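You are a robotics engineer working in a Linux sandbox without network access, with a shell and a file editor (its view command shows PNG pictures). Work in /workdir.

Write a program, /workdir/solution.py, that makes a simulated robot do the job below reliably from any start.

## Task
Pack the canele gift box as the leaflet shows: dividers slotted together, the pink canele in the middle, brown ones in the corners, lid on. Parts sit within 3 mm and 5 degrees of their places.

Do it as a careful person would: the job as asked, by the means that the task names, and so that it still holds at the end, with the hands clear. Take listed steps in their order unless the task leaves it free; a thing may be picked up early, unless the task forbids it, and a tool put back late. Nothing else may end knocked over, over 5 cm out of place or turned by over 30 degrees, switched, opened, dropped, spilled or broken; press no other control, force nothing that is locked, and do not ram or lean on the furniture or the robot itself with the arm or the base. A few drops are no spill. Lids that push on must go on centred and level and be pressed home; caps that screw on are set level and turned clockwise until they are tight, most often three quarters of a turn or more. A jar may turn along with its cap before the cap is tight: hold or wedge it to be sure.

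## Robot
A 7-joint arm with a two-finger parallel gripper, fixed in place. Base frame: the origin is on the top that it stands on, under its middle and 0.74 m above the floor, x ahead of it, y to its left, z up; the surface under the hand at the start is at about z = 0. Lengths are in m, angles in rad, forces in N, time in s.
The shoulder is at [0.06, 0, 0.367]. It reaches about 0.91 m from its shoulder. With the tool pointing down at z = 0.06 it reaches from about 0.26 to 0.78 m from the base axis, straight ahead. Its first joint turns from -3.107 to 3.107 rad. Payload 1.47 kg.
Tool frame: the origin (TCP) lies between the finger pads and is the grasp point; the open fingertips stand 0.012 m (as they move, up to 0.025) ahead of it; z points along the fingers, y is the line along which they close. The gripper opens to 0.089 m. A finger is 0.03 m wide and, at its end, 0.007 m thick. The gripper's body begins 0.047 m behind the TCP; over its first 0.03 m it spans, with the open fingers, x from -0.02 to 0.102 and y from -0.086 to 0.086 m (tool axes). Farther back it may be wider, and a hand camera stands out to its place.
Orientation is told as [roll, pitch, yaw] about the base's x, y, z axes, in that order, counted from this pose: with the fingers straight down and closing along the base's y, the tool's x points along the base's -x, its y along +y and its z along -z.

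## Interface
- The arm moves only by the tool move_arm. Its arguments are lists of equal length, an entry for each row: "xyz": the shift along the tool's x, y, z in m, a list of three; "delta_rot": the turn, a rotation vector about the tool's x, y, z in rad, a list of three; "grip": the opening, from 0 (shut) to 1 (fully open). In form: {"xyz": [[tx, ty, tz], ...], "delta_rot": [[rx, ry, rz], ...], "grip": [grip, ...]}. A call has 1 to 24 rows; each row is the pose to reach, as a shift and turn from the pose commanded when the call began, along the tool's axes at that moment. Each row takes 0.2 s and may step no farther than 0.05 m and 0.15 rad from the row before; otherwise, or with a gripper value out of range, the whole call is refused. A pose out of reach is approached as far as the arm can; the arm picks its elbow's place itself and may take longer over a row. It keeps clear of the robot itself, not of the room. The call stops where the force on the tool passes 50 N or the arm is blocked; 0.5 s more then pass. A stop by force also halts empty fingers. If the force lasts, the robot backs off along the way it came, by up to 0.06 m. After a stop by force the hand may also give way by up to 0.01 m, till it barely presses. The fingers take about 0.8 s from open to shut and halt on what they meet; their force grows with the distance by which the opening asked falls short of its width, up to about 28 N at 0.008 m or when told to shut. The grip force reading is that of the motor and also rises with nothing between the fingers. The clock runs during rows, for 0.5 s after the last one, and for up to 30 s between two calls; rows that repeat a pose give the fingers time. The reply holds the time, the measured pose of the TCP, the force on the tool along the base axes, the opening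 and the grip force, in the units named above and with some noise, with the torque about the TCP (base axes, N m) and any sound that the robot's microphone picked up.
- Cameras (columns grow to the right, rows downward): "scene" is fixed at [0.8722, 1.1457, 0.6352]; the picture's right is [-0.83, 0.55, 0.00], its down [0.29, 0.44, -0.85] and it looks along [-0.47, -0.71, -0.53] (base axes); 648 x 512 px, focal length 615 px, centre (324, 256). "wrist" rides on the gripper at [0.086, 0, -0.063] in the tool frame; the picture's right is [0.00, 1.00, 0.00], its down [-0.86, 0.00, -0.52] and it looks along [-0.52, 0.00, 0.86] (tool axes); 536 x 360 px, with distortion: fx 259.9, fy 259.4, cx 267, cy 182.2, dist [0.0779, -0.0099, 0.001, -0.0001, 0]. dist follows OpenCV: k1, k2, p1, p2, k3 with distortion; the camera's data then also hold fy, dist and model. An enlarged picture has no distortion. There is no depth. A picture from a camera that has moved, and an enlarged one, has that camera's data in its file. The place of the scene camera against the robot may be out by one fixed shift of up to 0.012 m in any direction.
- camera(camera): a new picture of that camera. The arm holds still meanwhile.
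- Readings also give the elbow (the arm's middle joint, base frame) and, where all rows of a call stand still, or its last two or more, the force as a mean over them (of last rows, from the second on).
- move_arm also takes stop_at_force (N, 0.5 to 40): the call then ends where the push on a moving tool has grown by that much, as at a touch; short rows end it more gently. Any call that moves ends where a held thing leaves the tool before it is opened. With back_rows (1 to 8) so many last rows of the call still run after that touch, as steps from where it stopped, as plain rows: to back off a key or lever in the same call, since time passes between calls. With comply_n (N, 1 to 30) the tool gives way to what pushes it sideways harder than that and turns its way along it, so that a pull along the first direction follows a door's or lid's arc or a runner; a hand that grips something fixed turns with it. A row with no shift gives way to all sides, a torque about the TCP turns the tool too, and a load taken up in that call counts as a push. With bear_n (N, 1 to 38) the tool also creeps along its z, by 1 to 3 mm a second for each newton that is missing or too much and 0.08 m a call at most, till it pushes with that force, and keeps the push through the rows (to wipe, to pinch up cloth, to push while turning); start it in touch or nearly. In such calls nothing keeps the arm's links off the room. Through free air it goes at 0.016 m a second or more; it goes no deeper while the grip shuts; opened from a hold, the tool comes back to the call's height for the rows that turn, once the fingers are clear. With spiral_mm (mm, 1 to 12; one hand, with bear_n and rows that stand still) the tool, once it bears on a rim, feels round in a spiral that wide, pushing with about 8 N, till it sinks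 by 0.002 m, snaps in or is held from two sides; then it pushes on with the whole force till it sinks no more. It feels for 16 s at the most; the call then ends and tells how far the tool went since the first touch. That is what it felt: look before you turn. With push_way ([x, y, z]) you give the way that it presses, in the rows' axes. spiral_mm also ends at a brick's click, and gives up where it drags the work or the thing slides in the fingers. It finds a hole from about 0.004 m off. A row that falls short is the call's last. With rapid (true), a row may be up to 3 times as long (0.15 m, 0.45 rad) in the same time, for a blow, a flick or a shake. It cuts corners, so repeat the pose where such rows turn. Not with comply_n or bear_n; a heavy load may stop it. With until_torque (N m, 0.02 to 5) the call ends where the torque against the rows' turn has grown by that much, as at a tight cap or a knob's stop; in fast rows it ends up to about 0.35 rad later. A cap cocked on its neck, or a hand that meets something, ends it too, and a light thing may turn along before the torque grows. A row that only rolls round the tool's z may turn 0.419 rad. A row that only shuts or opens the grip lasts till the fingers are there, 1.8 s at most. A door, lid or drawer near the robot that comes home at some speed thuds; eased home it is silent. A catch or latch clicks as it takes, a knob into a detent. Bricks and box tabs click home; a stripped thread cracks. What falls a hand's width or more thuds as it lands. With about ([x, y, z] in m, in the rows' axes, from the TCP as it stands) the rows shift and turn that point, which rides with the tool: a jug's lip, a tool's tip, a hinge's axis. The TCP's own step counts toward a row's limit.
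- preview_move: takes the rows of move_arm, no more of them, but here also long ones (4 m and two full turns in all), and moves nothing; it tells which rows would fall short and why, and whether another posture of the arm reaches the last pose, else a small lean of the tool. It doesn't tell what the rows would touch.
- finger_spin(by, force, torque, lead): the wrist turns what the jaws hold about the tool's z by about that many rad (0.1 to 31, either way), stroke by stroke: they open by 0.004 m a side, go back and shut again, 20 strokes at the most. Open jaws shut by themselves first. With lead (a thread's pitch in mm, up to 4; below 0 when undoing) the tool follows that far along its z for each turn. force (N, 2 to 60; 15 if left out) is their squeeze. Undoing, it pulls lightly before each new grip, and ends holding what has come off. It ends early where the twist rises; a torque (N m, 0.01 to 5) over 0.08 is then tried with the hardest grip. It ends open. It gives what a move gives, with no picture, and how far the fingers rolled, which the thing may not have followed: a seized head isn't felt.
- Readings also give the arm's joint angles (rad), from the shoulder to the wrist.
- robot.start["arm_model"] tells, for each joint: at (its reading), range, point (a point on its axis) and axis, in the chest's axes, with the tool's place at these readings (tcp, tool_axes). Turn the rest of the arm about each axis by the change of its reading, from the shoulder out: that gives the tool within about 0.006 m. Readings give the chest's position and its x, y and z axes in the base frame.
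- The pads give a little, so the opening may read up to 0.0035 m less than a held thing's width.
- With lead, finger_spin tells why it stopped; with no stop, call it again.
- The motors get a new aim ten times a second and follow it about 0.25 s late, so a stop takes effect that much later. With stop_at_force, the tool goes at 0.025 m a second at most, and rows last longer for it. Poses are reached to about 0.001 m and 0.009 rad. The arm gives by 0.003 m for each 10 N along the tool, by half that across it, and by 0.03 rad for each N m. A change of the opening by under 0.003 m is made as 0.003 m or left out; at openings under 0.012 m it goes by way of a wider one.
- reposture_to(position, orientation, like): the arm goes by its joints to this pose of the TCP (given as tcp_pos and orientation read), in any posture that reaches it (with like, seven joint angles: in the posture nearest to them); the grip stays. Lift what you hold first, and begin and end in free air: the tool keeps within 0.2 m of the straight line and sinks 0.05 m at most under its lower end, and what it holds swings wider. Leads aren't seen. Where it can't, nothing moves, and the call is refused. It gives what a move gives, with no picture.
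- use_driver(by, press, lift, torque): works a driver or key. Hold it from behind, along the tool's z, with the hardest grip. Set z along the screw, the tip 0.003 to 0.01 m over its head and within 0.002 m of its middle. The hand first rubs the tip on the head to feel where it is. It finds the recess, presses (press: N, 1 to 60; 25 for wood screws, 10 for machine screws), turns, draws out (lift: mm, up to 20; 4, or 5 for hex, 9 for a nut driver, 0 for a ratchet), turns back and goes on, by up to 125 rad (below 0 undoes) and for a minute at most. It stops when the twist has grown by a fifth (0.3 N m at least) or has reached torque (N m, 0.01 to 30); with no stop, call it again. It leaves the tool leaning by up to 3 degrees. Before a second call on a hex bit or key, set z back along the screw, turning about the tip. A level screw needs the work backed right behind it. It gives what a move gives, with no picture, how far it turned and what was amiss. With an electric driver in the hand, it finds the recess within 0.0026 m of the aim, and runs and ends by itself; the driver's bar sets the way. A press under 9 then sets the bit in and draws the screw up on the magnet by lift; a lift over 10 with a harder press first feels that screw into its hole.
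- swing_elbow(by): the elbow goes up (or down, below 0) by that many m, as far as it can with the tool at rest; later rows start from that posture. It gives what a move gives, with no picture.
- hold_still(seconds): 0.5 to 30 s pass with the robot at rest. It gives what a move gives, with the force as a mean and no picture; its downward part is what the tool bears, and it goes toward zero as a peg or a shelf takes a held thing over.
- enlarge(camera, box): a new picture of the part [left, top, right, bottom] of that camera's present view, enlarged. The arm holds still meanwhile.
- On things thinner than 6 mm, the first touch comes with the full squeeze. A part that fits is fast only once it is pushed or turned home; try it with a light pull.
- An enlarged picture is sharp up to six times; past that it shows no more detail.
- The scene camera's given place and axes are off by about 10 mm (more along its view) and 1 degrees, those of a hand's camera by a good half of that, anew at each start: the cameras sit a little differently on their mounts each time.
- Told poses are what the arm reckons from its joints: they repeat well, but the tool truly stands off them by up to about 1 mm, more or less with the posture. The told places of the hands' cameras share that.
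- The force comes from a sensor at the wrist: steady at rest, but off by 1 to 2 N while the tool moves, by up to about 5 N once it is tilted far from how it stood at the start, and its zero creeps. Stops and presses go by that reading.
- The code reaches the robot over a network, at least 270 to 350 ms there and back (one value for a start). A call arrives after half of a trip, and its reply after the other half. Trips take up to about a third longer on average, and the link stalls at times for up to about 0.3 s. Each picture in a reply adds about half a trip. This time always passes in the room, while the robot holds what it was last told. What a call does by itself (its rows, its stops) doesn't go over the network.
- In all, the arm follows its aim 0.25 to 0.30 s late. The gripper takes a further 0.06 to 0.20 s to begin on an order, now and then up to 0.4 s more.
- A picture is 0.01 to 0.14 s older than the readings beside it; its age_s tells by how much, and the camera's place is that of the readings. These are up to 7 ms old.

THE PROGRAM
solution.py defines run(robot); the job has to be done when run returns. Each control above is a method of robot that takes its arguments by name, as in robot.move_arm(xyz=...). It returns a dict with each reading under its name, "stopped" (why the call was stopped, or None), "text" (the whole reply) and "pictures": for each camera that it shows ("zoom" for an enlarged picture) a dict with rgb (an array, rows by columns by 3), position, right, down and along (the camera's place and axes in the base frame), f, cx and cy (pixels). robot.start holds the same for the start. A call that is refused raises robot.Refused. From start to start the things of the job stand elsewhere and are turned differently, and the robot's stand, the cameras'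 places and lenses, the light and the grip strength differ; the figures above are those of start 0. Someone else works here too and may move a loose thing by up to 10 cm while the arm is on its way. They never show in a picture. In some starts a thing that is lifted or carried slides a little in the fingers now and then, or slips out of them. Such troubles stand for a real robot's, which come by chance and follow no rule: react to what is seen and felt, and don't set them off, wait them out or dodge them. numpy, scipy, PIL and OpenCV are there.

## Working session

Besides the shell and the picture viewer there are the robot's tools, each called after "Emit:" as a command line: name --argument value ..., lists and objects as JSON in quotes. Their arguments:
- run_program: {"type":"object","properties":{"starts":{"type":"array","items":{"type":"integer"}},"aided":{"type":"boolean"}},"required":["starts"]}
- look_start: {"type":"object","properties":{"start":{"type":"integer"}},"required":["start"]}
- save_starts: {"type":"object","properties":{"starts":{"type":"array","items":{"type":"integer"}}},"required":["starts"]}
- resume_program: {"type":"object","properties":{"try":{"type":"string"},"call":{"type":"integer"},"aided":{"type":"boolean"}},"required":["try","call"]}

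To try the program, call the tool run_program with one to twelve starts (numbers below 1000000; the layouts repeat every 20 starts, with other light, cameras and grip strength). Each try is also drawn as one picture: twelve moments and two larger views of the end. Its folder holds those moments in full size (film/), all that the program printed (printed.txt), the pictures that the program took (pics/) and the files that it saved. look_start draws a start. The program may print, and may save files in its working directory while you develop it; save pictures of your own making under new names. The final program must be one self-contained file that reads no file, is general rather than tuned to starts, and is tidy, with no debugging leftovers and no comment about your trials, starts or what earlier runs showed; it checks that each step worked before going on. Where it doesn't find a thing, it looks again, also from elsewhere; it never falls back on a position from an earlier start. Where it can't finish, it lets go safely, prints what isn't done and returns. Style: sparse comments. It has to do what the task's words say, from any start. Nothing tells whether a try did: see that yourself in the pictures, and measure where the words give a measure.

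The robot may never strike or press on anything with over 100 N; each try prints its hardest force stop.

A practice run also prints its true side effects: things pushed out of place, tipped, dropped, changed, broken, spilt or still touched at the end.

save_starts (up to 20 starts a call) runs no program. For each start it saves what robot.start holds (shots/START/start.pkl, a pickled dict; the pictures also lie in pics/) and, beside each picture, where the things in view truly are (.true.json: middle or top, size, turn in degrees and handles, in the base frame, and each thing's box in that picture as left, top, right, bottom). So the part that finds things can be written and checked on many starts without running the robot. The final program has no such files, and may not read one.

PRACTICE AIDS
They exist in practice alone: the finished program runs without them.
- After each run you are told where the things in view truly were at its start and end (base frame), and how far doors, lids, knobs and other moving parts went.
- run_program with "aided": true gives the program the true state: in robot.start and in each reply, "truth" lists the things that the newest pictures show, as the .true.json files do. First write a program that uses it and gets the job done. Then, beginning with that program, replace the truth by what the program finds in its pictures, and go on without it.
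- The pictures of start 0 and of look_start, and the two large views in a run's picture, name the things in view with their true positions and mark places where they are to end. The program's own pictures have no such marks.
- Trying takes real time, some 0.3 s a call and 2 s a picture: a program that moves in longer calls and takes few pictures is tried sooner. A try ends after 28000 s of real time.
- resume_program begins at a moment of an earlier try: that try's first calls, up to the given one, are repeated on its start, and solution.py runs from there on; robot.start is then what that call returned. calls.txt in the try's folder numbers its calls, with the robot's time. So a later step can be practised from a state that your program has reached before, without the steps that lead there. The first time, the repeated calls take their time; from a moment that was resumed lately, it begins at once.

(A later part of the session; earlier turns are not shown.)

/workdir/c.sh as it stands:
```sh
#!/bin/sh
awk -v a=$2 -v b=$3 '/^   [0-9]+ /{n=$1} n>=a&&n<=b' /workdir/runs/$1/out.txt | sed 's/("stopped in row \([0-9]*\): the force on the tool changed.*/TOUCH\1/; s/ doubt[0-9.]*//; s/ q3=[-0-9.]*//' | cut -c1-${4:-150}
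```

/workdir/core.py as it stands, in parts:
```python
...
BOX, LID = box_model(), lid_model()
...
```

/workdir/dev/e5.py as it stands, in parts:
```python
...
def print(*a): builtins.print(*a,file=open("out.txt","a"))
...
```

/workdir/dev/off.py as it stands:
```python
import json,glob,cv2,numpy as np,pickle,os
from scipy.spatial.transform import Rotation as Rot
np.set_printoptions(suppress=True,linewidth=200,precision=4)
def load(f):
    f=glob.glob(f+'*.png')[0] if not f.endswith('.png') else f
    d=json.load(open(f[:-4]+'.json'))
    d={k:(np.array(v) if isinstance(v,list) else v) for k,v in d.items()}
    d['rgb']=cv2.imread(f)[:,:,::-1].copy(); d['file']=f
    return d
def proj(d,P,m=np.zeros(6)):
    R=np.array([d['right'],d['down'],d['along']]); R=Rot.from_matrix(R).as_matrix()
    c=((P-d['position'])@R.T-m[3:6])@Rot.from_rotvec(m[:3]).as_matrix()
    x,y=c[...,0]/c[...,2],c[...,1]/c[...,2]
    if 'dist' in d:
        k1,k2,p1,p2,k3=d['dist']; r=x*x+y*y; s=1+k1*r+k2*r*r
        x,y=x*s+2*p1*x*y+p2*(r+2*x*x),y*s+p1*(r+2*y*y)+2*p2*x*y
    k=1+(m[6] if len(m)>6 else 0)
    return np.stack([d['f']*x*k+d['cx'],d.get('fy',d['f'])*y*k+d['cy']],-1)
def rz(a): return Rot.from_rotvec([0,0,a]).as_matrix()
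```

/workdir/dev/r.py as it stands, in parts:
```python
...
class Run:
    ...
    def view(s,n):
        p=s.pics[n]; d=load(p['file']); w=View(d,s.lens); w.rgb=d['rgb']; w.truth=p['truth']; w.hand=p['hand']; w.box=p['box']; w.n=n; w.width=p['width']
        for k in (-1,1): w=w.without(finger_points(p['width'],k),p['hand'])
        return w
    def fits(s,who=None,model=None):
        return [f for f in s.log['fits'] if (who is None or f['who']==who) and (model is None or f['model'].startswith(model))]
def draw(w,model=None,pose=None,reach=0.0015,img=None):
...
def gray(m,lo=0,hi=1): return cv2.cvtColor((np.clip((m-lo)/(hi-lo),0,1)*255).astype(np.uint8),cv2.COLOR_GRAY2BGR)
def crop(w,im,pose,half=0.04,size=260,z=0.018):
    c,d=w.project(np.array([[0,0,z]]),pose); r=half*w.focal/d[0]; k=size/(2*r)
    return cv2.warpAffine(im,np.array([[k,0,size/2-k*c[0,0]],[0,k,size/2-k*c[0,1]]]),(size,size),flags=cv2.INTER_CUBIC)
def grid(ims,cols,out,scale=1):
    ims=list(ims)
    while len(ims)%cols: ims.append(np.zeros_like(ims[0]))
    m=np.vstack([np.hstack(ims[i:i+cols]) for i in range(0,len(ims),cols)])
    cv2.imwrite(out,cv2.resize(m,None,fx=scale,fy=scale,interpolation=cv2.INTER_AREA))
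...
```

```bash
cd /workdir/dev && for r in 23 24 33; do grep -A12 "STEP pack_lid" ../runs/018_start$r/out.txt | grep fit# | cut -c1-170; done; cat > d4.py <<'E'
from r import *
ims=[]
for k in (23,24,33):
    R=Run('018_start%d'%k)
    n=R.fits('canele_in_cell')[-1]['n'][0]; w=R.view(n)
    box=R.fits('track_box')[-1]['pose']
    ims+= [crop(w,im,box,0.095,520) for im in (np.ascontiguousarray(w.rgb[:,:,::-1]),gray(w.maps['dark'],-0.5,1.4),gray(w.chroma[...,1]-w.chroma[...,0]-(w.lens.tint[1]-w.lens.tint[0]),-0.3,0.6))]
grid(ims,3,'/workdir/m1.png')
E
python d4.py
```

```text
     fit#291 track_box box [391.8 362.3 0.0 y2.6 t0.0] d[-0.1 -0.5  0. ] m1.00 n52 doubt0.07 err [-0.2  0.3  0. ] tyaw 93.0 ttilt 0
     fit#291 canele_in_cell can-pink [392.3 362.1 6.0 y2.6 t0.0] d[ 0.5 -0.2  0. ] m1.00 n24 doubt0.16 err [ 0.3  0.1 -0.5] tyaw -133.0 ttilt 0
     fit#291 canele_in_cell can-green [390.9 418.5 6.0 y2.6 t0.0] d[1.8 1.1 0. ] m0.83 n30 doubt0.22 err [ 0.9  1.5 -0.5] tyaw 175.0 ttilt 0
     fit#291 canele_in_cell can-green [449.3 363.9 6.0 y2.6 t0.0] d[ 2.6 -1.   0. ] m0.83 n30 doubt0.18 err [ 2.3 -0.1 -0.5] tyaw 158.0 ttilt 0
     fit#291 canele_in_cell can-green [335.6 359.2 6.0 y2.6 t0.0] d[-1.3 -0.5  0. ] m0.67 n24 doubt0.20 err [-1.4 -0.8 -0.5] tyaw -151.0 ttilt 0
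     fit#291 canele_in_cell can-green [396.1 306.2 6.0 y2.6 t0.0] d[ 1.8 -1.3  0. ] m0.69 n25 doubt0.20 err [ 1.1 -0.8 -0.5] tyaw 24.0 ttilt 0
     fit#291 canele_in_cell can-brown [441.2 418.2 6.0 y2.6 t0.0] d[-3.  -1.4  0. ] m0.39 n14 doubt0.29 err [-3.8 -1.8 -0.5] tyaw 123.0 ttilt 0
     fit#291 canele_in_cell can-brown [332.2 420.7 6.0 y2.6 t0.0] d[-1.8  6.1  0. ] m0.33 n12 doubt0.31 err [-10.8   4.7  -0.5] tyaw 105.0 ttilt 0
     fit#291 canele_in_cell can-brown [447.6 313.6 6.0 y2.6 t0.0] d[-1.4  3.8  0. ] m0.29 n10 doubt0.34 err [-2.4  4.6 -0.5] tyaw 141.0 ttilt 0
     fit#284 track_box box [484.7 333.1 0.0 y-7.4 t0.0] d[ 0.  -0.5  0. ] m1.00 n52 doubt0.07 err [0.7 0.1 0. ] tyaw 83.0 ttilt 0
     fit#284 canele_in_cell can-pink [485.5 332.9 6.0 y-7.4 t0.0] d[ 0.8 -0.1  0. ] m1.00 n24 doubt0.23 err [ 0.5 -0.1 -0.5] tyaw -134.0 ttilt 0
     fit#284 canele_in_cell can-green [493.1 389.3 6.0 y-7.4 t0.0] d[1.1 1.8 0. ] m0.69 n25 doubt0.21 err [ 1.1  1.3 -0.5] tyaw 175.0 ttilt 0
     fit#284 canele_in_cell can-green [541.6 326.4 6.0 y-7.4 t0.0] d[2.3 0.6 0. ] m0.64 n23 doubt0.23 err [ 1.6  0.4 -0.5] tyaw 158.0 ttilt 0
     fit#284 canele_in_cell can-green [429.5 341.4 6.0 y-7.4 t0.0] d[-0.8  1.1  0. ] m0.72 n26 doubt0.23 err [-1.5  1.4 -0.5] tyaw -150.0 ttilt 0
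     fit#284 canele_in_cell can-green [479.0 277.3 6.0 y-7.4 t0.0] d[ 1.5 -1.1  0. ] m0.67 n24 doubt0.26 err [ 2.  -1.7 -0.5] tyaw -32.0 ttilt 0
     fit#284 canele_in_cell can-brown [543.7 378.7 6.0 y-7.4 t0.0] d[-2.3 -2.2  0. ] m0.25 n9 doubt0.27 err [-3.3 -1.3 -0.5] tyaw 106.0 ttilt 0
     fit#284 canele_in_cell can-brown [436.6 395.0 6.0 y-7.4 t0.0] d[-0.6  0.2  0. ] m0.36 n13 doubt0.24 err [-1.4  0.  -0.5] tyaw 125.0 ttilt 0
     fit#284 canele_in_cell can-brown [529.2 273.5 6.0 y-7.4 t0.0] d[-3.2  1.6  0. ] m0.31 n11 doubt0.34 err [-3.8  2.5 -0.5] tyaw 141.0 ttilt 0
     fit#371 track_box box [393.4 327.0 0.0 y2.6 t0.0] d[-0.   0.3  0. ] m1.00 n52 doubt0.08 err [ 0.4  1.  -0. ] tyaw 92.0 ttilt 0
     fit#371 canele_in_cell can-pink [393.7 327.3 6.0 y2.6 t0.0] d[0.3 0.4 0. ] m1.00 n24 doubt0.16 err [ 0.7  0.3 -0.5] tyaw -134.0 ttilt 0
     fit#371 canele_in_cell can-green [392.7 384.0 6.0 y2.6 t0.0] d[1.9 2.  0. ] m0.69 n25 doubt0.23 err [ 1.7  2.  -0.5] tyaw 175.0 ttilt 0
     fit#371 canele_in_cell can-green [451.2 329.6 6.0 y2.6 t0.0] d[ 2.8 -0.   0. ] m0.56 n20 doubt0.24 err [ 2.2  0.6 -0.5] tyaw 158.0 ttilt 0
     fit#371 canele_in_cell can-green [336.8 325.4 6.0 y2.6 t0.0] d[-1.6  1.   0. ] m0.44 n16 doubt0.22 err [-1.2  0.4 -0.5] tyaw -151.0 ttilt 0
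     fit#371 canele_in_cell can-green [397.6 270.0 6.0 y2.6 t0.0] d[ 1.6 -2.1  0. ] m0.67 n24 doubt0.23 err [ 2.6 -1.  -0.5] tyaw -167.0 ttilt 0
     fit#371 canele_in_cell can-brown [442.7 383.0 6.0 y2.6 t0.0] d[-3.3 -1.2  0. ] m0.26 n9 doubt0.28 err [-3.3 -1.  -0.5] tyaw 107.0 ttilt 0
     fit#371 canele_in_cell can-brown [333.1 384.9 6.0 y2.6 t0.0] d[-2.6  5.6  0. ] m0.25 n9 doubt0.32 err [-3.9  5.9 -0.5] tyaw 124.0 ttilt 0
     fit#371 canele_in_cell can-brown [447.1 276.4 6.0 y2.6 t0.0] d[-3.7  2.   0. ] m0.35 n12 doubt0.29 err [-2.9  2.4 -0.5] tyaw 141.0 ttilt 0
     fit#371 canele_in_cell can-brown [342.1 267.4 6.0 y2.6 t0.0] d[ 1.  -2.1  0. ] m0.28 n10 doubt0.28 err [ 1.1 -2.6 -0.5] tyaw 90.0 ttilt 0
```

View /workdir/m1.png

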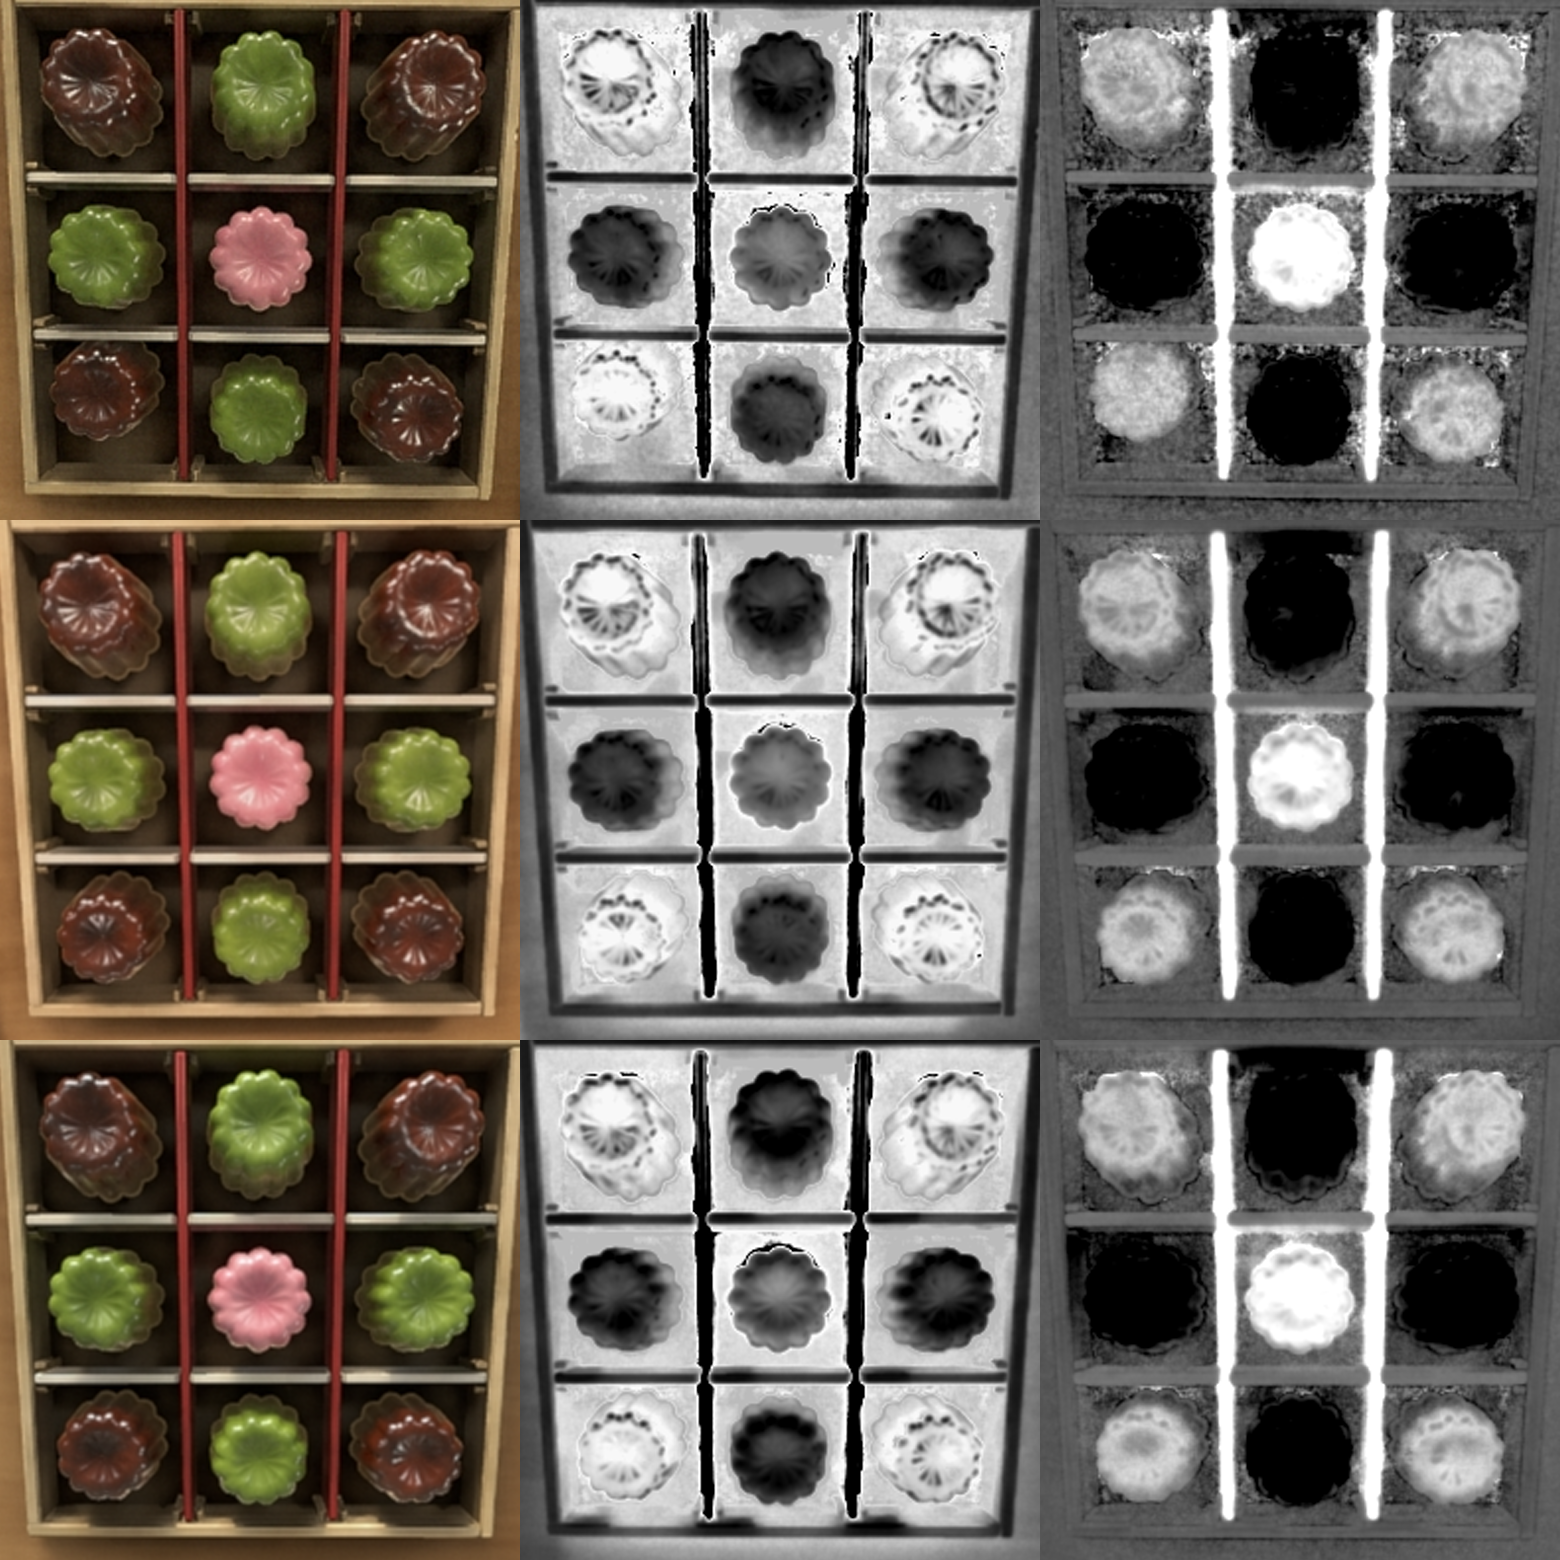

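```bash
cd /workdir && ./c.sh 018_start23 196 292 170 | grep -E "fit#|STEP|TROUBLE|TOUCH" | cut -c1-150; python - <<'E'
import pickle,numpy as np
for r in (23,24,33):
    L=pickle.load(open(f'runs/018_start{r}/log.pkl','rb'))
    p=[p for p in L['pics'] if 'inspect' in p['who']][-1]
    B=[f for f in L['fits'] if f['model']=='box'][-1]['pose']
    out=[]
    for t in p['truth']:
        if 'canele' in t['name'] and t['name'].endswith('canele'):
            l=(np.linalg.inv(B)@np.r_[t['centre'],1])[:2]*1000
            out.append((np.round(l/55).astype(int).tolist(),(l-55*np.round(l/55)).round(1).tolist()))
    print(r,out)
E
```

```text
TROUBLE pack_canele the brown canele is no longer there call 200
STEP pack_canele brown
     fit#206 fetch_canele can-brown [323.9 204.9 8.9 y0.0 t0.0] d[ 4.1 -0.3 -1.1] m0.87 n33 err [-1.1 -0.1 -1.6] tyaw 124.0 ttilt 0
     fit#206 fetch_canele can-brown [324.7 205.0 10.0 y0.0 t0.0] d[0.8 0.1 0. ] m0.84 n32 err [-0.3  0.  -0.5] tyaw 124.0 ttilt 0
     fit#210 canele_in_hand can-brown [322.4 205.1 7.5 y2.9 t1.0] d[-2.3 -0.  -2.5] m0.70 n16 err [-2.3  0.1 -3. ] tyaw 124.0 ttilt 0
     fit#213 track_box box [391.7 362.4 0.0 y2.7 t0.0] d[ 0.2 -0.3  0. ] m1.00 n44 err [-0.3  0.4  0. ] tyaw 93.0 ttilt 0
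     fit#214 canele_in_hand can-brown [442.6 420.2 60.3 y2.9 t2.0] d[-0.5 -0.1 -0.8] m0.73 n16 err [-0.8  0.1 -1.2] tyaw 124.0 ttilt 0
     fit#221 track_box box [391.8 362.0 0.0 y2.7 t0.0] d[ 0.1 -0.4  0. ] m0.95 n40 err [-0.2 -0.   0. ] tyaw 93.0 ttilt 0
     fit#222 canele_in_cell can-brown [445.4 420.1 6.0 y2.7 t0.0] d[1.3 0.4 0. ] m0.73 n22 err [ 0.4  0.1 -0.5] tyaw 123.0 ttilt 0
STEP pack_canele brown
     fit#227 fetch_canele can-brown [360.7 87.0 3.2 y0.0 t0.0] d[ 0.9  1.8 -6.8] m0.82 n31 err [-5.3  1.  -7.3] tyaw 108.0 ttilt 0
     fit#227 fetch_canele can-brown [358.9 86.8 0.0 y0.0 t0.0] d[-1.7 -0.2  0. ] m0.66 n25 err [ -7.1   0.8 -10.5] tyaw 108.0 ttilt 0
     fit#231 canele_in_hand can-brown [360.8 87.0 4.5 y2.7 t2.9] d[1.9 0.1 4.5] m0.58 n11 err [-6.1 -0.  -6. ] tyaw 108.0 ttilt 0
     fit#234 track_box box [391.8 362.6 0.0 y2.7 t0.0] d[0.1 0.6 0. ] m0.81 n21 err [-0.2  0.6  0. ] tyaw 93.0 ttilt 0
     fit#235 canele_in_hand can-brown [338.5 413.8 68.2 y2.4 t0.9] d[ 3.9 -0.5  6.5] m0.80 n16 err [-3.8 -0.1 -3.3] tyaw 107.0 ttilt 0
     fit#242 track_box box [392.0 362.5 0.0 y2.5 t0.0] d[ 0.1 -0.   0. ] m1.00 n21 err [-0.   0.5 -0. ] tyaw 93.0 ttilt 0
     fit#243 canele_in_cell can-brown [331.4 416.0 6.0 y2.5 t0.0] d[-3.1  1.1  0. ] m0.38 n13 err [-11.6  -0.   -0.5] tyaw 105.0 ttilt 0
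STEP pack_canele brown
     fit#249 fetch_canele can-brown [397.1 54.9 6.5 y0.0 t0.0] d[ 3.3 -0.3 -3.5] m0.82 n31 err [-2.9 -0.1 -4. ] tyaw 141.0 ttilt 0
     fit#249 fetch_canele can-brown [399.7 54.8 10.0 y0.0 t0.0] d[ 2.6 -0.1  0. ] m0.79 n30 err [-0.3 -0.2 -0.5] tyaw 141.0 ttilt 0
     fit#253 canele_in_hand can-brown [396.1 54.5 6.4 y2.5 t1.8] d[-3.6  0.1 -3.6] m0.64 n14 err [-3.3  0.6 -4.1] tyaw 140.0 ttilt 0
     fit#256 track_box box [391.9 362.0 0.0 y2.8 t0.0] d[-0.  -0.6  0. ] m1.00 n44 err [-0.1 -0.   0. ] tyaw 93.0 ttilt 0
     fit#257 canele_in_hand can-brown [446.8 310.0 58.5 y2.7 t1.1] d[-3.1  0.5 -2.6] m0.83 n19 err [-2.9  0.1 -3. ] tyaw 140.0 ttilt 0
   260 move t405 [450.  309.8  56.8] F[0.5, -0.7, 0.1] w32.0/29.7 g4.5 touch2.5 TOUCH8
     fit#264 track_box box [391.6 362.3 0.0 y2.7 t0.0] d[-0.4  0.3  0. ] m1.00 n42 err [-0.4  0.3 -0. ] tyaw 93.0 ttilt 0
     fit#265 canele_in_cell can-brown [450.4 311.4 6.0 y2.7 t0.0] d[1.4 1.4 0. ] m0.63 n19 err [ 0.4  2.4 -0.5] tyaw 141.0 ttilt 0
STEP pack_canele brown
     fit#271 fetch_canele can-brown [323.7 54.7 8.2 y0.0 t0.0] d[ 3.9 -0.6 -1.8] m0.89 n34 err [-1.3 -0.3 -2.3] tyaw 90.0 ttilt 0
     fit#271 fetch_canele can-brown [325.3 54.7 10.0 y0.0 t0.0] d[1.6 0.  0. ] m0.79 n30 err [ 0.3 -0.3 -0.5] tyaw 90.0 ttilt 0
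     fit#275 canele_in_hand can-brown [324.4 54.0 8.3 y2.7 t0.8] d[-0.9 -0.7 -1.7] m0.68 n15 err [-0.4 -0.  -2.2] tyaw 90.0 ttilt 0
     fit#278 track_box box [391.9 362.7 0.0 y2.9 t0.0] d[0.4 0.4 0. ] m0.84 n21 err [-0.1  0.7  0. ] tyaw 93.0 ttilt 0
     fit#279 canele_in_hand can-brown [337.6 304.6 58.6 y2.8 t1.3] d[-1.8 -0.5 -1.9] m0.85 n17 err [-1.   0.6 -1.9] tyaw 90.0 ttilt 0
   282 move t437 [340.2 304.9  56.4] F[0.6, -0.4, 1.0] w32.4/29.7 g5.9 touch2.5 TOUCH8
     fit#286 track_box box [391.9 362.8 0.0 y2.7 t0.0] d[-0.   0.1  0. ] m1.00 n21 err [-0.1  0.8  0. ] tyaw 93.0 ttilt 0
     fit#287 canele_in_cell can-brown [340.0 308.0 6.0 y2.7 t0.0] d[0.6 2.7 0. ] m0.47 n15 err [ 0.   3.  -0.5] tyaw 90.0 ttilt 0
STEP pack_lid
     fit#291 track_box box [391.8 362.3 0.0 y2.6 t0.0] d[-0.1 -0.5  0. ] m1.00 n52 err [-0.2  0.3  0. ] tyaw 93.0 ttilt 0
     fit#291 canele_in_cell can-pink [392.3 362.1 6.0 y2.6 t0.0] d[ 0.5 -0.2  0. ] m1.00 n24 err [ 0.3  0.1 -0.5] tyaw -133.0 ttilt 0
     fit#291 canele_in_cell can-green [390.9 418.5 6.0 y2.6 t0.0] d[1.8 1.1 0. ] m0.83 n30 err [ 0.9  1.5 -0.5] tyaw 175.0 ttilt 0
     fit#291 canele_in_cell can-green [449.3 363.9 6.0 y2.6 t0.0] d[ 2.6 -1.   0. ] m0.83 n30 err [ 2.3 -0.1 -0.5] tyaw 158.0 ttilt 0
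     fit#291 canele_in_cell can-green [335.6 359.2 6.0 y2.6 t0.0] d[-1.3 -0.5  0. ] m0.67 n24 err [-1.4 -0.8 -0.5] tyaw -151.0 ttilt 0
     fit#291 canele_in_cell can-green [396.1 306.2 6.0 y2.6 t0.0] d[ 1.8 -1.3  0. ] m0.69 n25 err [ 1.1 -0.8 -0.5] tyaw 24.0 ttilt 0
     fit#291 canele_in_cell can-brown [441.2 418.2 6.0 y2.6 t0.0] d[-3.  -1.4  0. ] m0.39 n14 err [-3.8 -1.8 -0.5] tyaw 123.0 ttilt 0
     fit#291 canele_in_cell can-brown [332.2 420.7 6.0 y2.6 t0.0] d[-1.8  6.1  0. ] m0.33 n12 err [-10.8   4.7  -0.5] tyaw 105.0 ttilt 0
     fit#291 canele_in_cell can-brown [447.6 313.6 6.0 y2.6 t0.0] d[-1.4  3.8  0. ] m0.29 n10 err [-2.4  4.6 -0.5] tyaw 141.0 ttilt 0
     fit#291 canele_in_cell can-brown [341.3 308.2 6.0 y2.6 t0.0] d[2.1 3.3 0. ] m0.41 n14 err [ 1.3  3.2 -0.5] tyaw 90.0 ttilt 0
23 [([-1, -1], [0.6, 0.2]), ([-1, 1], [8.8, 0.9]), ([1, 1], [0.8, 0.2]), ([1, -1], [0.7, -0.9]), ([1, 0], [0.3, -0.8]), ([0, 1], [0.8, -0.3]), ([0, -1], [0.7, -0.4]), ([-1, 0], [0.2, 0.2]), ([0, 0], [0.2, -0.3])]
24 [([-1, -1], [0.8, 0.5]), ([1, 1], [0.8, -0.5]), ([-1, 1], [0.8, 0.4]), ([1, -1], [0.9, -0.4]), ([1, 0], [0.8, -0.0]), ([0, 1], [0.2, 0.3]), ([0, -1], [-0.7, 0.3]), ([-1, 0], [0.9, -0.1]), ([0, 0], [0.3, -0.1])]
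33 [([-1, -1], [0.0, 0.5]), ([1, 1], [0.1, -0.4]), ([-1, 1], [1.0, -0.5]), ([1, -1], [-0.9, -0.5]), ([1, 0], [0.6, -0.5]), ([0, 1], [0.1, 0.1]), ([0, -1], [-1.0, -1.0]), ([-1, 0], [-0.5, 0.5]), ([0, 0], [-0.4, 0.1])]
```

```bash
cd /workdir/dev && cat > d5.py <<'E'
from r import *
ims=[]
for k in (23,24,33,39):
    R=Run('018_start%d'%k)
    row=[]
    for who in ('fetch_canele','canele_in_cell'):
        f=R.fits(who,'can-brown')[0]; w=R.view(f['n'][0])
        a,b=np.moveaxis(w.chroma-w.lens.tint,2,0)
        ims+=[crop(w,im,f['pose'],0.032,230) for im in (np.ascontiguousarray(w.rgb[:,:,::-1]),gray(w.maps['dark'],-0.5,1.4),gray(b-a,-0.3,0.6),gray(-a,-0.3,0.8))]
grid(ims,8,'/workdir/m1.png')
E
python d5.py && echo ok
```

```text
ok
```

View /workdir/m1.png

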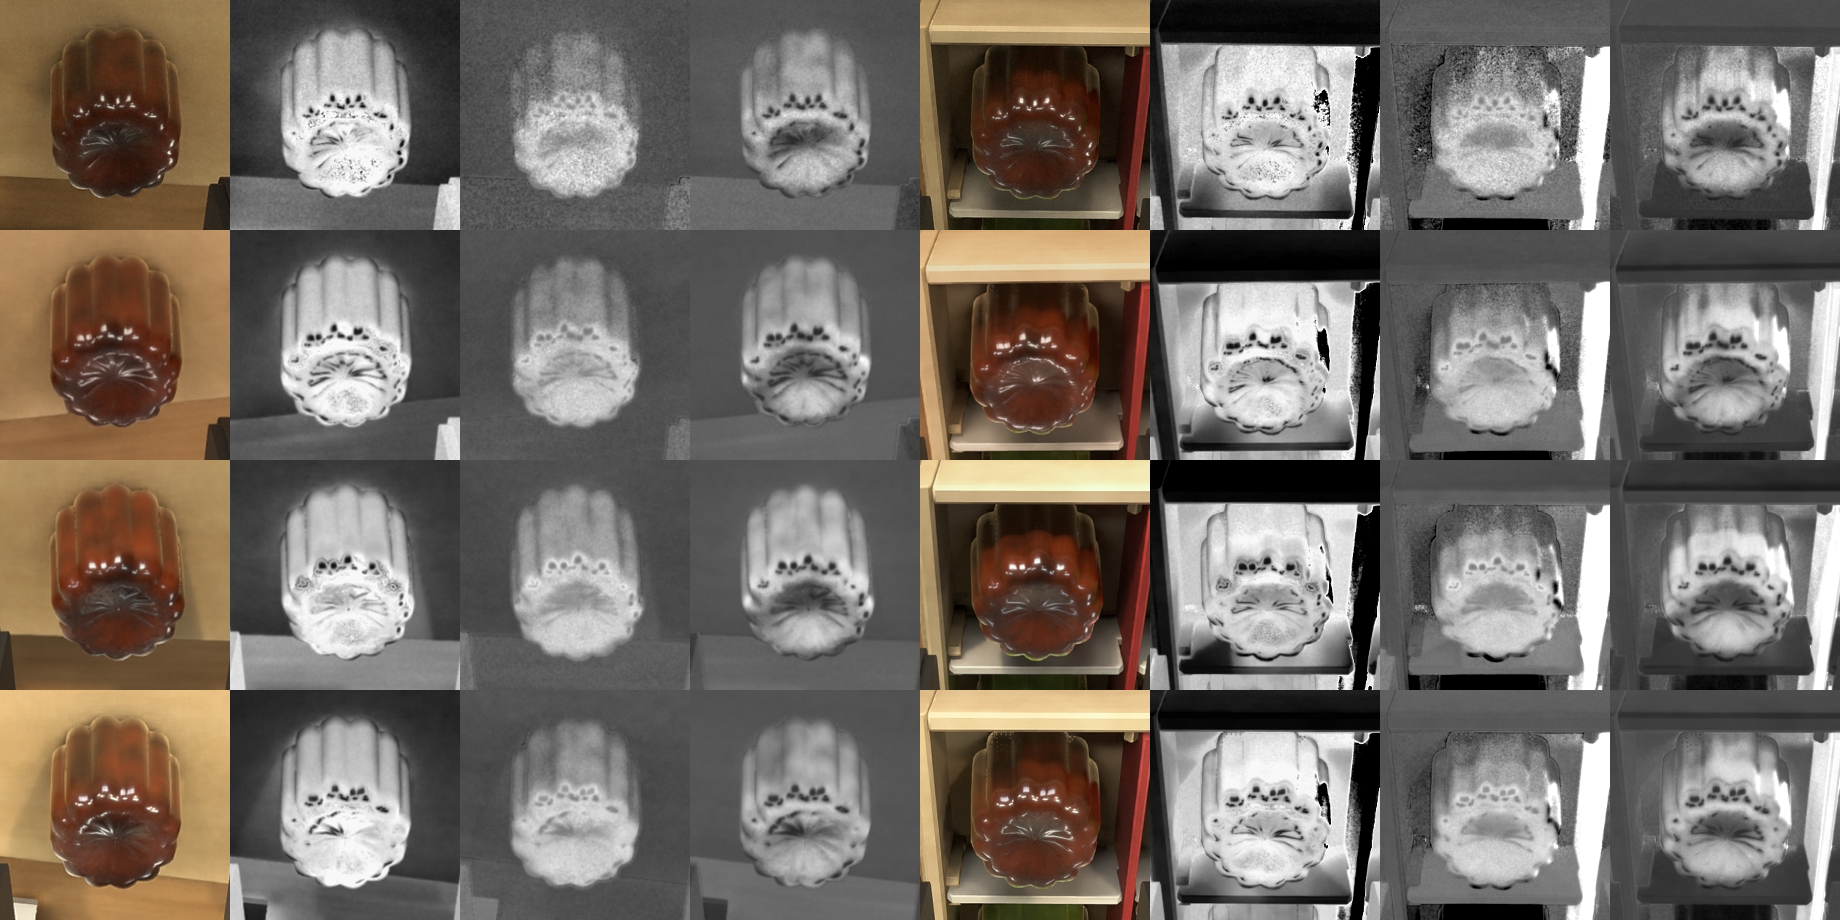

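```bash
cd /workdir && grep -h "out of reach" runs/018_start39/out.txt | cut -c1-520 | head -3; python - <<'E'
import pickle,numpy as np
np.set_printoptions(suppress=True,precision=4,linewidth=200)
s=pickle.load(open('shots/19/start.pkl','rb'))
m=s['arm_model']
print(type(m), m.keys() if isinstance(m,dict) else '')
print(m)
E
ls dev/a*.py; sed -n 1,60p dev/a5.py
```

```text
   202 swin t331 [336.3  17.2 253.9] F[-0.3, 0.2, 0.0] w88.8/-1.0 g0.1 q3=-0.34  (None, ['out of reach, approached as far as the arm can: row 1'])
   269 move t436 [246.3  51.5 176.5] F[-0.1, 0.2, -0.1] w43.2/43.0 g0.0 q3=-1.33  (None, ['out of reach, approached as far as the arm can: row 3 (row 3: joint 2, 4 at its end (1 is at the shoulder); short by 0.043 m and 0.052 rad)'])
   271 move t440 [244.9  51.9 178.5] F[0.0, 0.1, -0.4] w88.8/88.8 g0.0 q3=-1.31  (None, ['out of reach, approached as far as the arm can: row 1 (row 1: joint 2, 4 at its end (1 is at the shoulder); short by 0.03 m and 0.052 rad)'])
<class 'dict'> dict_keys(['at', 'range', 'point', 'axis', 'slides', 'tcp', 'tool_axes'])
{'at': [1.61338, -0.68749, -1.14127, 2.20749, -0.63722, 1.31999, -2.38098], 'range': [[-3.05433, 3.05433], [-2.02458, 2.05949], [-3.05433, 3.05433], [-0.05236, 3.15905], [-3.05433, 3.05433], [-1.65806, 3.10669], [-3.05433, 3.05433]], 'point': [[0.06, 0.0, 0.0], [0.06, 0.0, 0.0], [0.0679, -0.1858, 0.2265], [0.1149, -0.1669, 0.2403], [0.3987, 0.0385, 0.2161], [0.3987, 0.0385, 0.2161], [0.4539, 0.0909, 0.1192]], 'axis': [[0.0, 0.0, 1.0], [-0.9991, -0.0426, 0.0], [0.027, -0.6341, 0.7728], [-0.446, 0.6842, 0.577], [0.7033, 0.6666, -0.2469], [-0.6878, 0.7259, 0.0005], [0.0006, 0.0013, -1.0]], 'slides': [False, False, False, False, False, False, False], 'tcp': [0.454, 0.0911, -0.0306], 'tool_axes': [[-1.0, 0.0021, -0.0006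], [0.0021, 1.0, 0.0013], [0.0006, 0.0013, -1.0]]}
dev/a1.py
dev/a2.py
dev/a3.py
dev/a4.py
dev/a5.py
import sys; sys.path.insert(0,'dev')
from off import *
D='runs/008_start1/pics/'
x=pickle.load(open('dev/x1.pkl','rb')); m=x[:6]
def rect(v,O,U,W,ur,wr,res,grid=0.005):
    u,w=np.meshgrid(np.arange(*ur,res),np.arange(*wr,res))
    P=O+u[...,None]*U+w[...,None]*W
    uv=proj(v,P,m).astype(np.float32)
    im=cv2.remap(v['rgb'],uv[...,0],uv[...,1],cv2.INTER_CUBIC)
    for a in np.arange(np.ceil(ur[0]/grid)*grid,ur[1],grid):
        i=int(round((a-ur[0])/res))
        if i<im.shape[1]: im[::4,i]=(0,0,255) if abs(a)>1e-6 else (0,255,0)
    for a in np.arange(np.ceil(wr[0]/grid)*grid,wr[1],grid):
        i=int(round((a-wr[0])/res))
        if i<im.shape[0]: im[i,::4]=(0,0,255) if abs(a)>1e-6 else (0,255,0)
    return im
R=rz(x[9]); c=np.r_[x[7:9],0]; Z=np.array([0,0,1.])
a=rect(load(D+'038'),c+R@[0,0.078,0.032],R[:,0],-Z,(-0.04,-0.015),(-0.003,0.03),0.0001)
a2=rect(load(D+'017'),c+R@[0,0.078,0.032],R[:,0],-Z,(-0.04,0.04),(-0.003,0.03),0.0001)
a3=rect(load(D+'035'),c+R@[0,-0.081,0.029],R[:,0],R[:,1],(-0.04,-0.015),(-0.013,0.02),0.0001)
Rd=rz(np.radians(6.2))
b=rect(load(D+'060'),np.array([0.4145,0.5245,0.036])-Rd[:,1]*0.0015,Rd[:,0],-Z,(-0.085,0.085),(-0.003,0.03),0.0001)
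b2=rect(load(D+'055'),np.array([0.4035,0.6255,0.036])+Rd[:,1]*0.0015,Rd[:,0],-Z,(-0.085,0.085),(-0.003,0.03),0.0001)
top=np.hstack([a,a2,a3]); top=np.pad(top,((0,0),(0,b.shape[1]-top.shape[1]),(0,0)))
cv2.imwrite('m1.png',np.vstack([top,b,b2])[:,:,::-1])
# canele
ims=[]
for n in ('065','068','072'):
    v=load(D+n); im=v['rgb']
    t=np.linspace(0,2*np.pi,100)
    for r,z in ((0.0185,0.011),(0.0170,0.03),(0.0155,0.044)):
        P=np.c_[0.475+r*np.cos(t),0.205+r*np.sin(t),np.full(100,z)]
        cv2.polylines(im,[np.round(proj(v,P,m)*16).astype(np.int32)],True,(0,0,255),1,cv2.LINE_AA,4)
    ims.append(im)
cv2.imwrite('m2.png',np.hstack(ims)[:,:,::-1])
L=pickle.load(open('runs/008_start1/log.pkl','rb'))
ws=[r['grip_width'] for r in L if 'grip_width' in r][-7:-1]; print(ws)
for n,w in zip(('075','078','080','082','085','087'),ws):
    v=load(D+n); dark=(v['rgb'].max(2)<75).astype(np.uint8); dark=cv2.morphologyEx(dark,cv2.MORPH_OPEN,np.ones((3,3)))
    o=[]
    for sl in (slice(0,262),slice(262,None)):
        d=dark.copy(); k=np.zeros_like(d); k[:,sl]=1; d*=k
        nn,lab,st,_=cv2.connectedComponentsWithStats(d); i=1+np.argmax(st[1:,4]); top=st[i,1]
        us=np.nonzero(lab[top+2]==i)[0]
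        for u in (us[0]-.5,us[-1]+.5):
            dd=Rot.from_rotvec(m[:3]).as_matrix()@[(u-v['cx'])/v['f'],(top-.5-v['cy'])/v['f'],1]
            M=np.array([[0,1,0],[-0.8555,0,-0.518],[-0.518,0,0.8555]])
            dd=dd@M; org=np.array([0.086,0,-0.063])+m[3:]@M
            o.append((org+dd*(0.015-org[0])/dd[0])[1:]*1000)
    print(w,np.round(o,1).tolist())
```

```bash
cd /workdir && for r in 23 24 33; do awk '/STEP pack_lid/{p=1} p' runs/018_start$r/out.txt | grep -v canele_in_cell | sed 's/("stopped in row \([0-9]*\): the force on the tool changed.*/TOUCH\1/; s/ doubt[0-9.]*//; s/ q3=[-0-9.]*//' | cut -c1-150 | tail -19; done; cd dev; cat > d6.py <<'E'
from r import *
ims=[]
for k in (23,24,33):
    R=Run('018_start%d'%k)
    for f in R.fits('lid_in_hand')+R.fits('pack_lid'):
        w=R.view(f['n'][0]); im=draw(w,LID,f['pose'])
        ims.append(cv2.resize(im,(536,357)))
grid(ims,3,'/workdir/m1.png')
E
python d6.py && echo ok
```

```text
   296 move t457 [318.3 648.9 213.7] F[0.5, -0.3, 0.2] w88.8/88.8 g0.0  
   299 move t460 [342.4 764.5 127.5] F[0.3, -0.1, -0.5] w60.1/60.0 g0.0  
     fit#300 fetch_lid lid [351.2 786.5 0.0 y14.5 t0.0] d[0.2 0.1 0. ] m0.94 n64 err [ 0.2  0.5 -0.5] tyaw -166.0 ttilt 0
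   301 move t462 [348.  778.  106.1] F[0.5, -0.1, 0.0] w44.9/45.0 g0.1  
   302 move t464 [348.6 778.1  75.7] F[0.5, -0.4, -0.7] w44.9/45.0 g0.1 touch5 
   303 move t466 [347.5 778.5  75.8] F[0.6, -0.1, -0.3] w24.1/0.0 g27.5  
   304 move t468 [347.8 778.4 145.5] F[0.2, -0.2, -0.6] w24.1/0.0 g27.9  
   305 move t470 [369.7 765.1 147. ] F[0.7, -0.1, -1.1] w24.1/0.0 g28.3  
   306 move t473 [377.4 554.2 201.5] F[1.0, -0.4, -0.9] w24.1/0.0 g27.8  
     fit#307 lid_in_hand lid [382.0 561.9 125.8 y2.8 t0.4] d[-0.7  0.8  0.1] m0.89 n50 err [-0.1  1.1  0.3] tyaw -177.0 ttilt 0
   308 move t477 [387.1 354.3 131.5] F[0.3, -0.2, -0.9] w24.1/0.0 g28.0  
     fit#309 lid_in_hand lid [391.9 361.5 55.9 y2.9 t0.3] d[ 0.1 -0.4  0. ] m0.82 n46 err [-0.2  0.7  0.4] tyaw -177.0 ttilt 0
   310 move t479 [386.8 355.  124.3] F[0.1, 0.2, -1.2] w24.1/0.0 g27.8  
   311 move t484 [386.9 354.7  85.1] F[0.3, -0.3, -1.3] w24.1/0.0 g28.5 touch8 
   312 move t485 [387.4 355.1  81.5] F[0.6, -0.2, 0.4] w24.1/0.0 g28.2 touch8 TOUCH4
   313 move t487 [387.4 355.1  81.4] F[0.6, 0.0, -0.1] w44.9/45.0 g0.0  
   314 move t488 [386.6 354.7 121.8] F[0.1, -0.2, -0.3] w44.9/45.0 g0.2  
   315 move t491 [333.3 359.4 241.7] F[1.0, -0.4, -0.2] w88.8/88.8 g0.0  
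     fit#316 pack_lid lid [391.9 361.8 5.7 y2.4 t0.3] d[ 0.1 -0.5 -0.3] m0.92 n96 err [ 0.1 -0.1 -0.8] tyaw -178.0 ttilt 0
   285 move t446 [460.2 487.3 244.3] F[0.7, -1.6, 0.7] w88.8/88.8 g0.0  
   288 move t449 [362.3 715.4 130. ] F[1.4, -1.8, 0.7] w60.0/60.0 g0.2  
     fit#289 fetch_lid lid [359.7 737.5 0.0 y1.3 t0.0] d[0.1 0.  0. ] m0.91 n60 err [ 0.7  0.5 -0.5] tyaw 91.0 ttilt 0
   290 move t451 [359.3 729.  106.4] F[1.1, -2.2, 0.7] w44.8/45.0 g0.1  
   291 move t454 [360.  729.3  76.6] F[0.9, -1.8, 0.8] w44.8/45.0 g0.1 touch5 
   292 move t455 [360.2 729.2  76.8] F[0.7, -2.7, 1.7] w24.0/0.0 g27.6  
   293 move t457 [359.6 729.5 146.3] F[0.8, -2.2, 0.1] w24.0/0.0 g27.5  
   294 move t461 [518.3 584.  146.7] F[1.0, -2.1, -0.1] w24.0/0.0 g28.0  
   295 move t463 [508.9 522.9 202.8] F[0.7, -2.3, -0.1] w24.0/0.0 g28.3  
     fit#296 lid_in_hand lid [510.6 531.0 126.1 y-7.5 t0.4] d[0.9 0.1 0.2] m0.87 n54 err [ 0.3  0.1 -0.4] tyaw 82.0 ttilt 0
   297 move t467 [482.4 324.8 132.9] F[1.2, -2.2, 0.0] w24.0/0.0 g27.9  
     fit#298 lid_in_hand lid [483.1 333.3 55.9 y-7.4 t0.3] d[-0.5 -0.2 -0.4] m0.89 n55 err [0.2 0.2 0.4] tyaw 82.0 ttilt 0
   299 move t469 [484.1 324.8 125.1] F[1.0, -2.4, -0.1] w24.0/0.0 g27.8  
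   300 move t473 [483.4 324.9  86.5] F[0.8, -2.6, 0.4] w24.0/0.0 g28.1 touch8 
   301 move t475 [483.4 325.1  82.9] F[1.1, -2.8, 1.6] w24.0/0.0 g28.0 touch8 TOUCH4
   302 move t477 [483.5 325.1  82.8] F[1.1, -2.2, 0.9] w44.8/45.0 g0.1  
   303 move t478 [483.  325.3 123.1] F[1.0, -2.1, 1.1] w44.8/45.0 g0.1  
   304 move t482 [425.7 340.4 242. ] F[-0.2, -0.8, 0.4] w88.8/88.8 g0.0  
     fit#305 pack_lid lid [484.3 333.1 6.1 y-7.3 t0.4] d[-0.3 -0.1  0.1] m0.86 n89 err [-0.4  0.1 -0.4] tyaw 83.0 ttilt 0
   374 move t605 [325.  627.6 222.2] F[-0.1, 0.2, 0.4] w88.8/88.8 g0.0  
   376 move t608 [416.7 620.  207.1] F[-0.1, 0.2, 0.4] w88.8/88.8 g0.1  
   382 move t612 [440.4 720.1 124.6] F[-0.3, 0.1, 0.7] w60.1/60.0 g0.0  
     fit#383 fetch_lid lid [455.2 749.4 0.0 y72.5 t0.0] d[0.4 0.2 0. ] m0.87 n55 err [ 1.2  1.4 -0.5] tyaw -108.0 ttilt 0
   384 move t614 [450.8 740.1 105.8] F[-0.4, 0.1, 0.5] w44.8/45.0 g0.0  
   385 move t617 [450.6 740.2  75.6] F[-0.3, 0.4, 0.4] w44.8/45.0 g0.0 touch5 
   386 move t619 [450.8 740.1  75.9] F[-0.1, 0.3, 0.5] w23.7/0.0 g20.0  
   387 move t621 [450.9 739.4 145.5] F[-0.2, 0.1, -0.3] w23.7/0.0 g19.9  
   388 move t625 [383.8 516.3 202.2] F[-0.4, 0.2, -0.6] w23.7/0.0 g20.2  
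     fit#389 lid_in_hand lid [385.7 525.9 126.0 y92.9 t0.6] d[-0.6 -0.9 -0.3] m0.86 n51 err [0.4 1.  0.5] tyaw -87.0 ttilt 0
   390 move t629 [393.  317.6 131.2] F[-0.1, 0.4, -0.4] w23.7/0.0 g20.0  
     fit#391 lid_in_hand lid [393.2 327.6 55.8 y92.7 t0.5] d[0.2 0.5 0.8] m0.73 n43 err [0.5 0.6 0.3] tyaw -87.0 ttilt 1
   392 move t631 [392.3 316.6 122.8] F[-0.3, 0.1, -0.5] w23.7/0.0 g20.0  
   393 move t636 [392.9 317.4  82.7] F[-0.4, 0.7, -0.2] w23.7/0.0 g19.5 touch8 
   394 move t638 [392.6 316.4  81.7] F[-0.4, 0.2, 0.7] w23.7/0.0 g20.1 touch8 TOUCH3
   395 move t639 [392.6 316.6  81.7] F[-0.4, 0.4, 0.3] w44.8/45.0 g0.1  
   396 move t641 [393.  316.9 121.7] F[0.0, 0.0, 0.4] w44.8/45.0 g0.1  
   397 move t646 [333.8 324.  241.1] F[-0.2, 0.1, 0.1] w88.3/88.8 g0.1  
     fit#398 pack_lid lid [394.3 326.0 6.4 y2.9 t0.3] d[ 0.8 -1.   0.4] m0.93 n97 err [ 0.4  0.1 -0.1] tyaw -87.0 ttilt 0
ok
```

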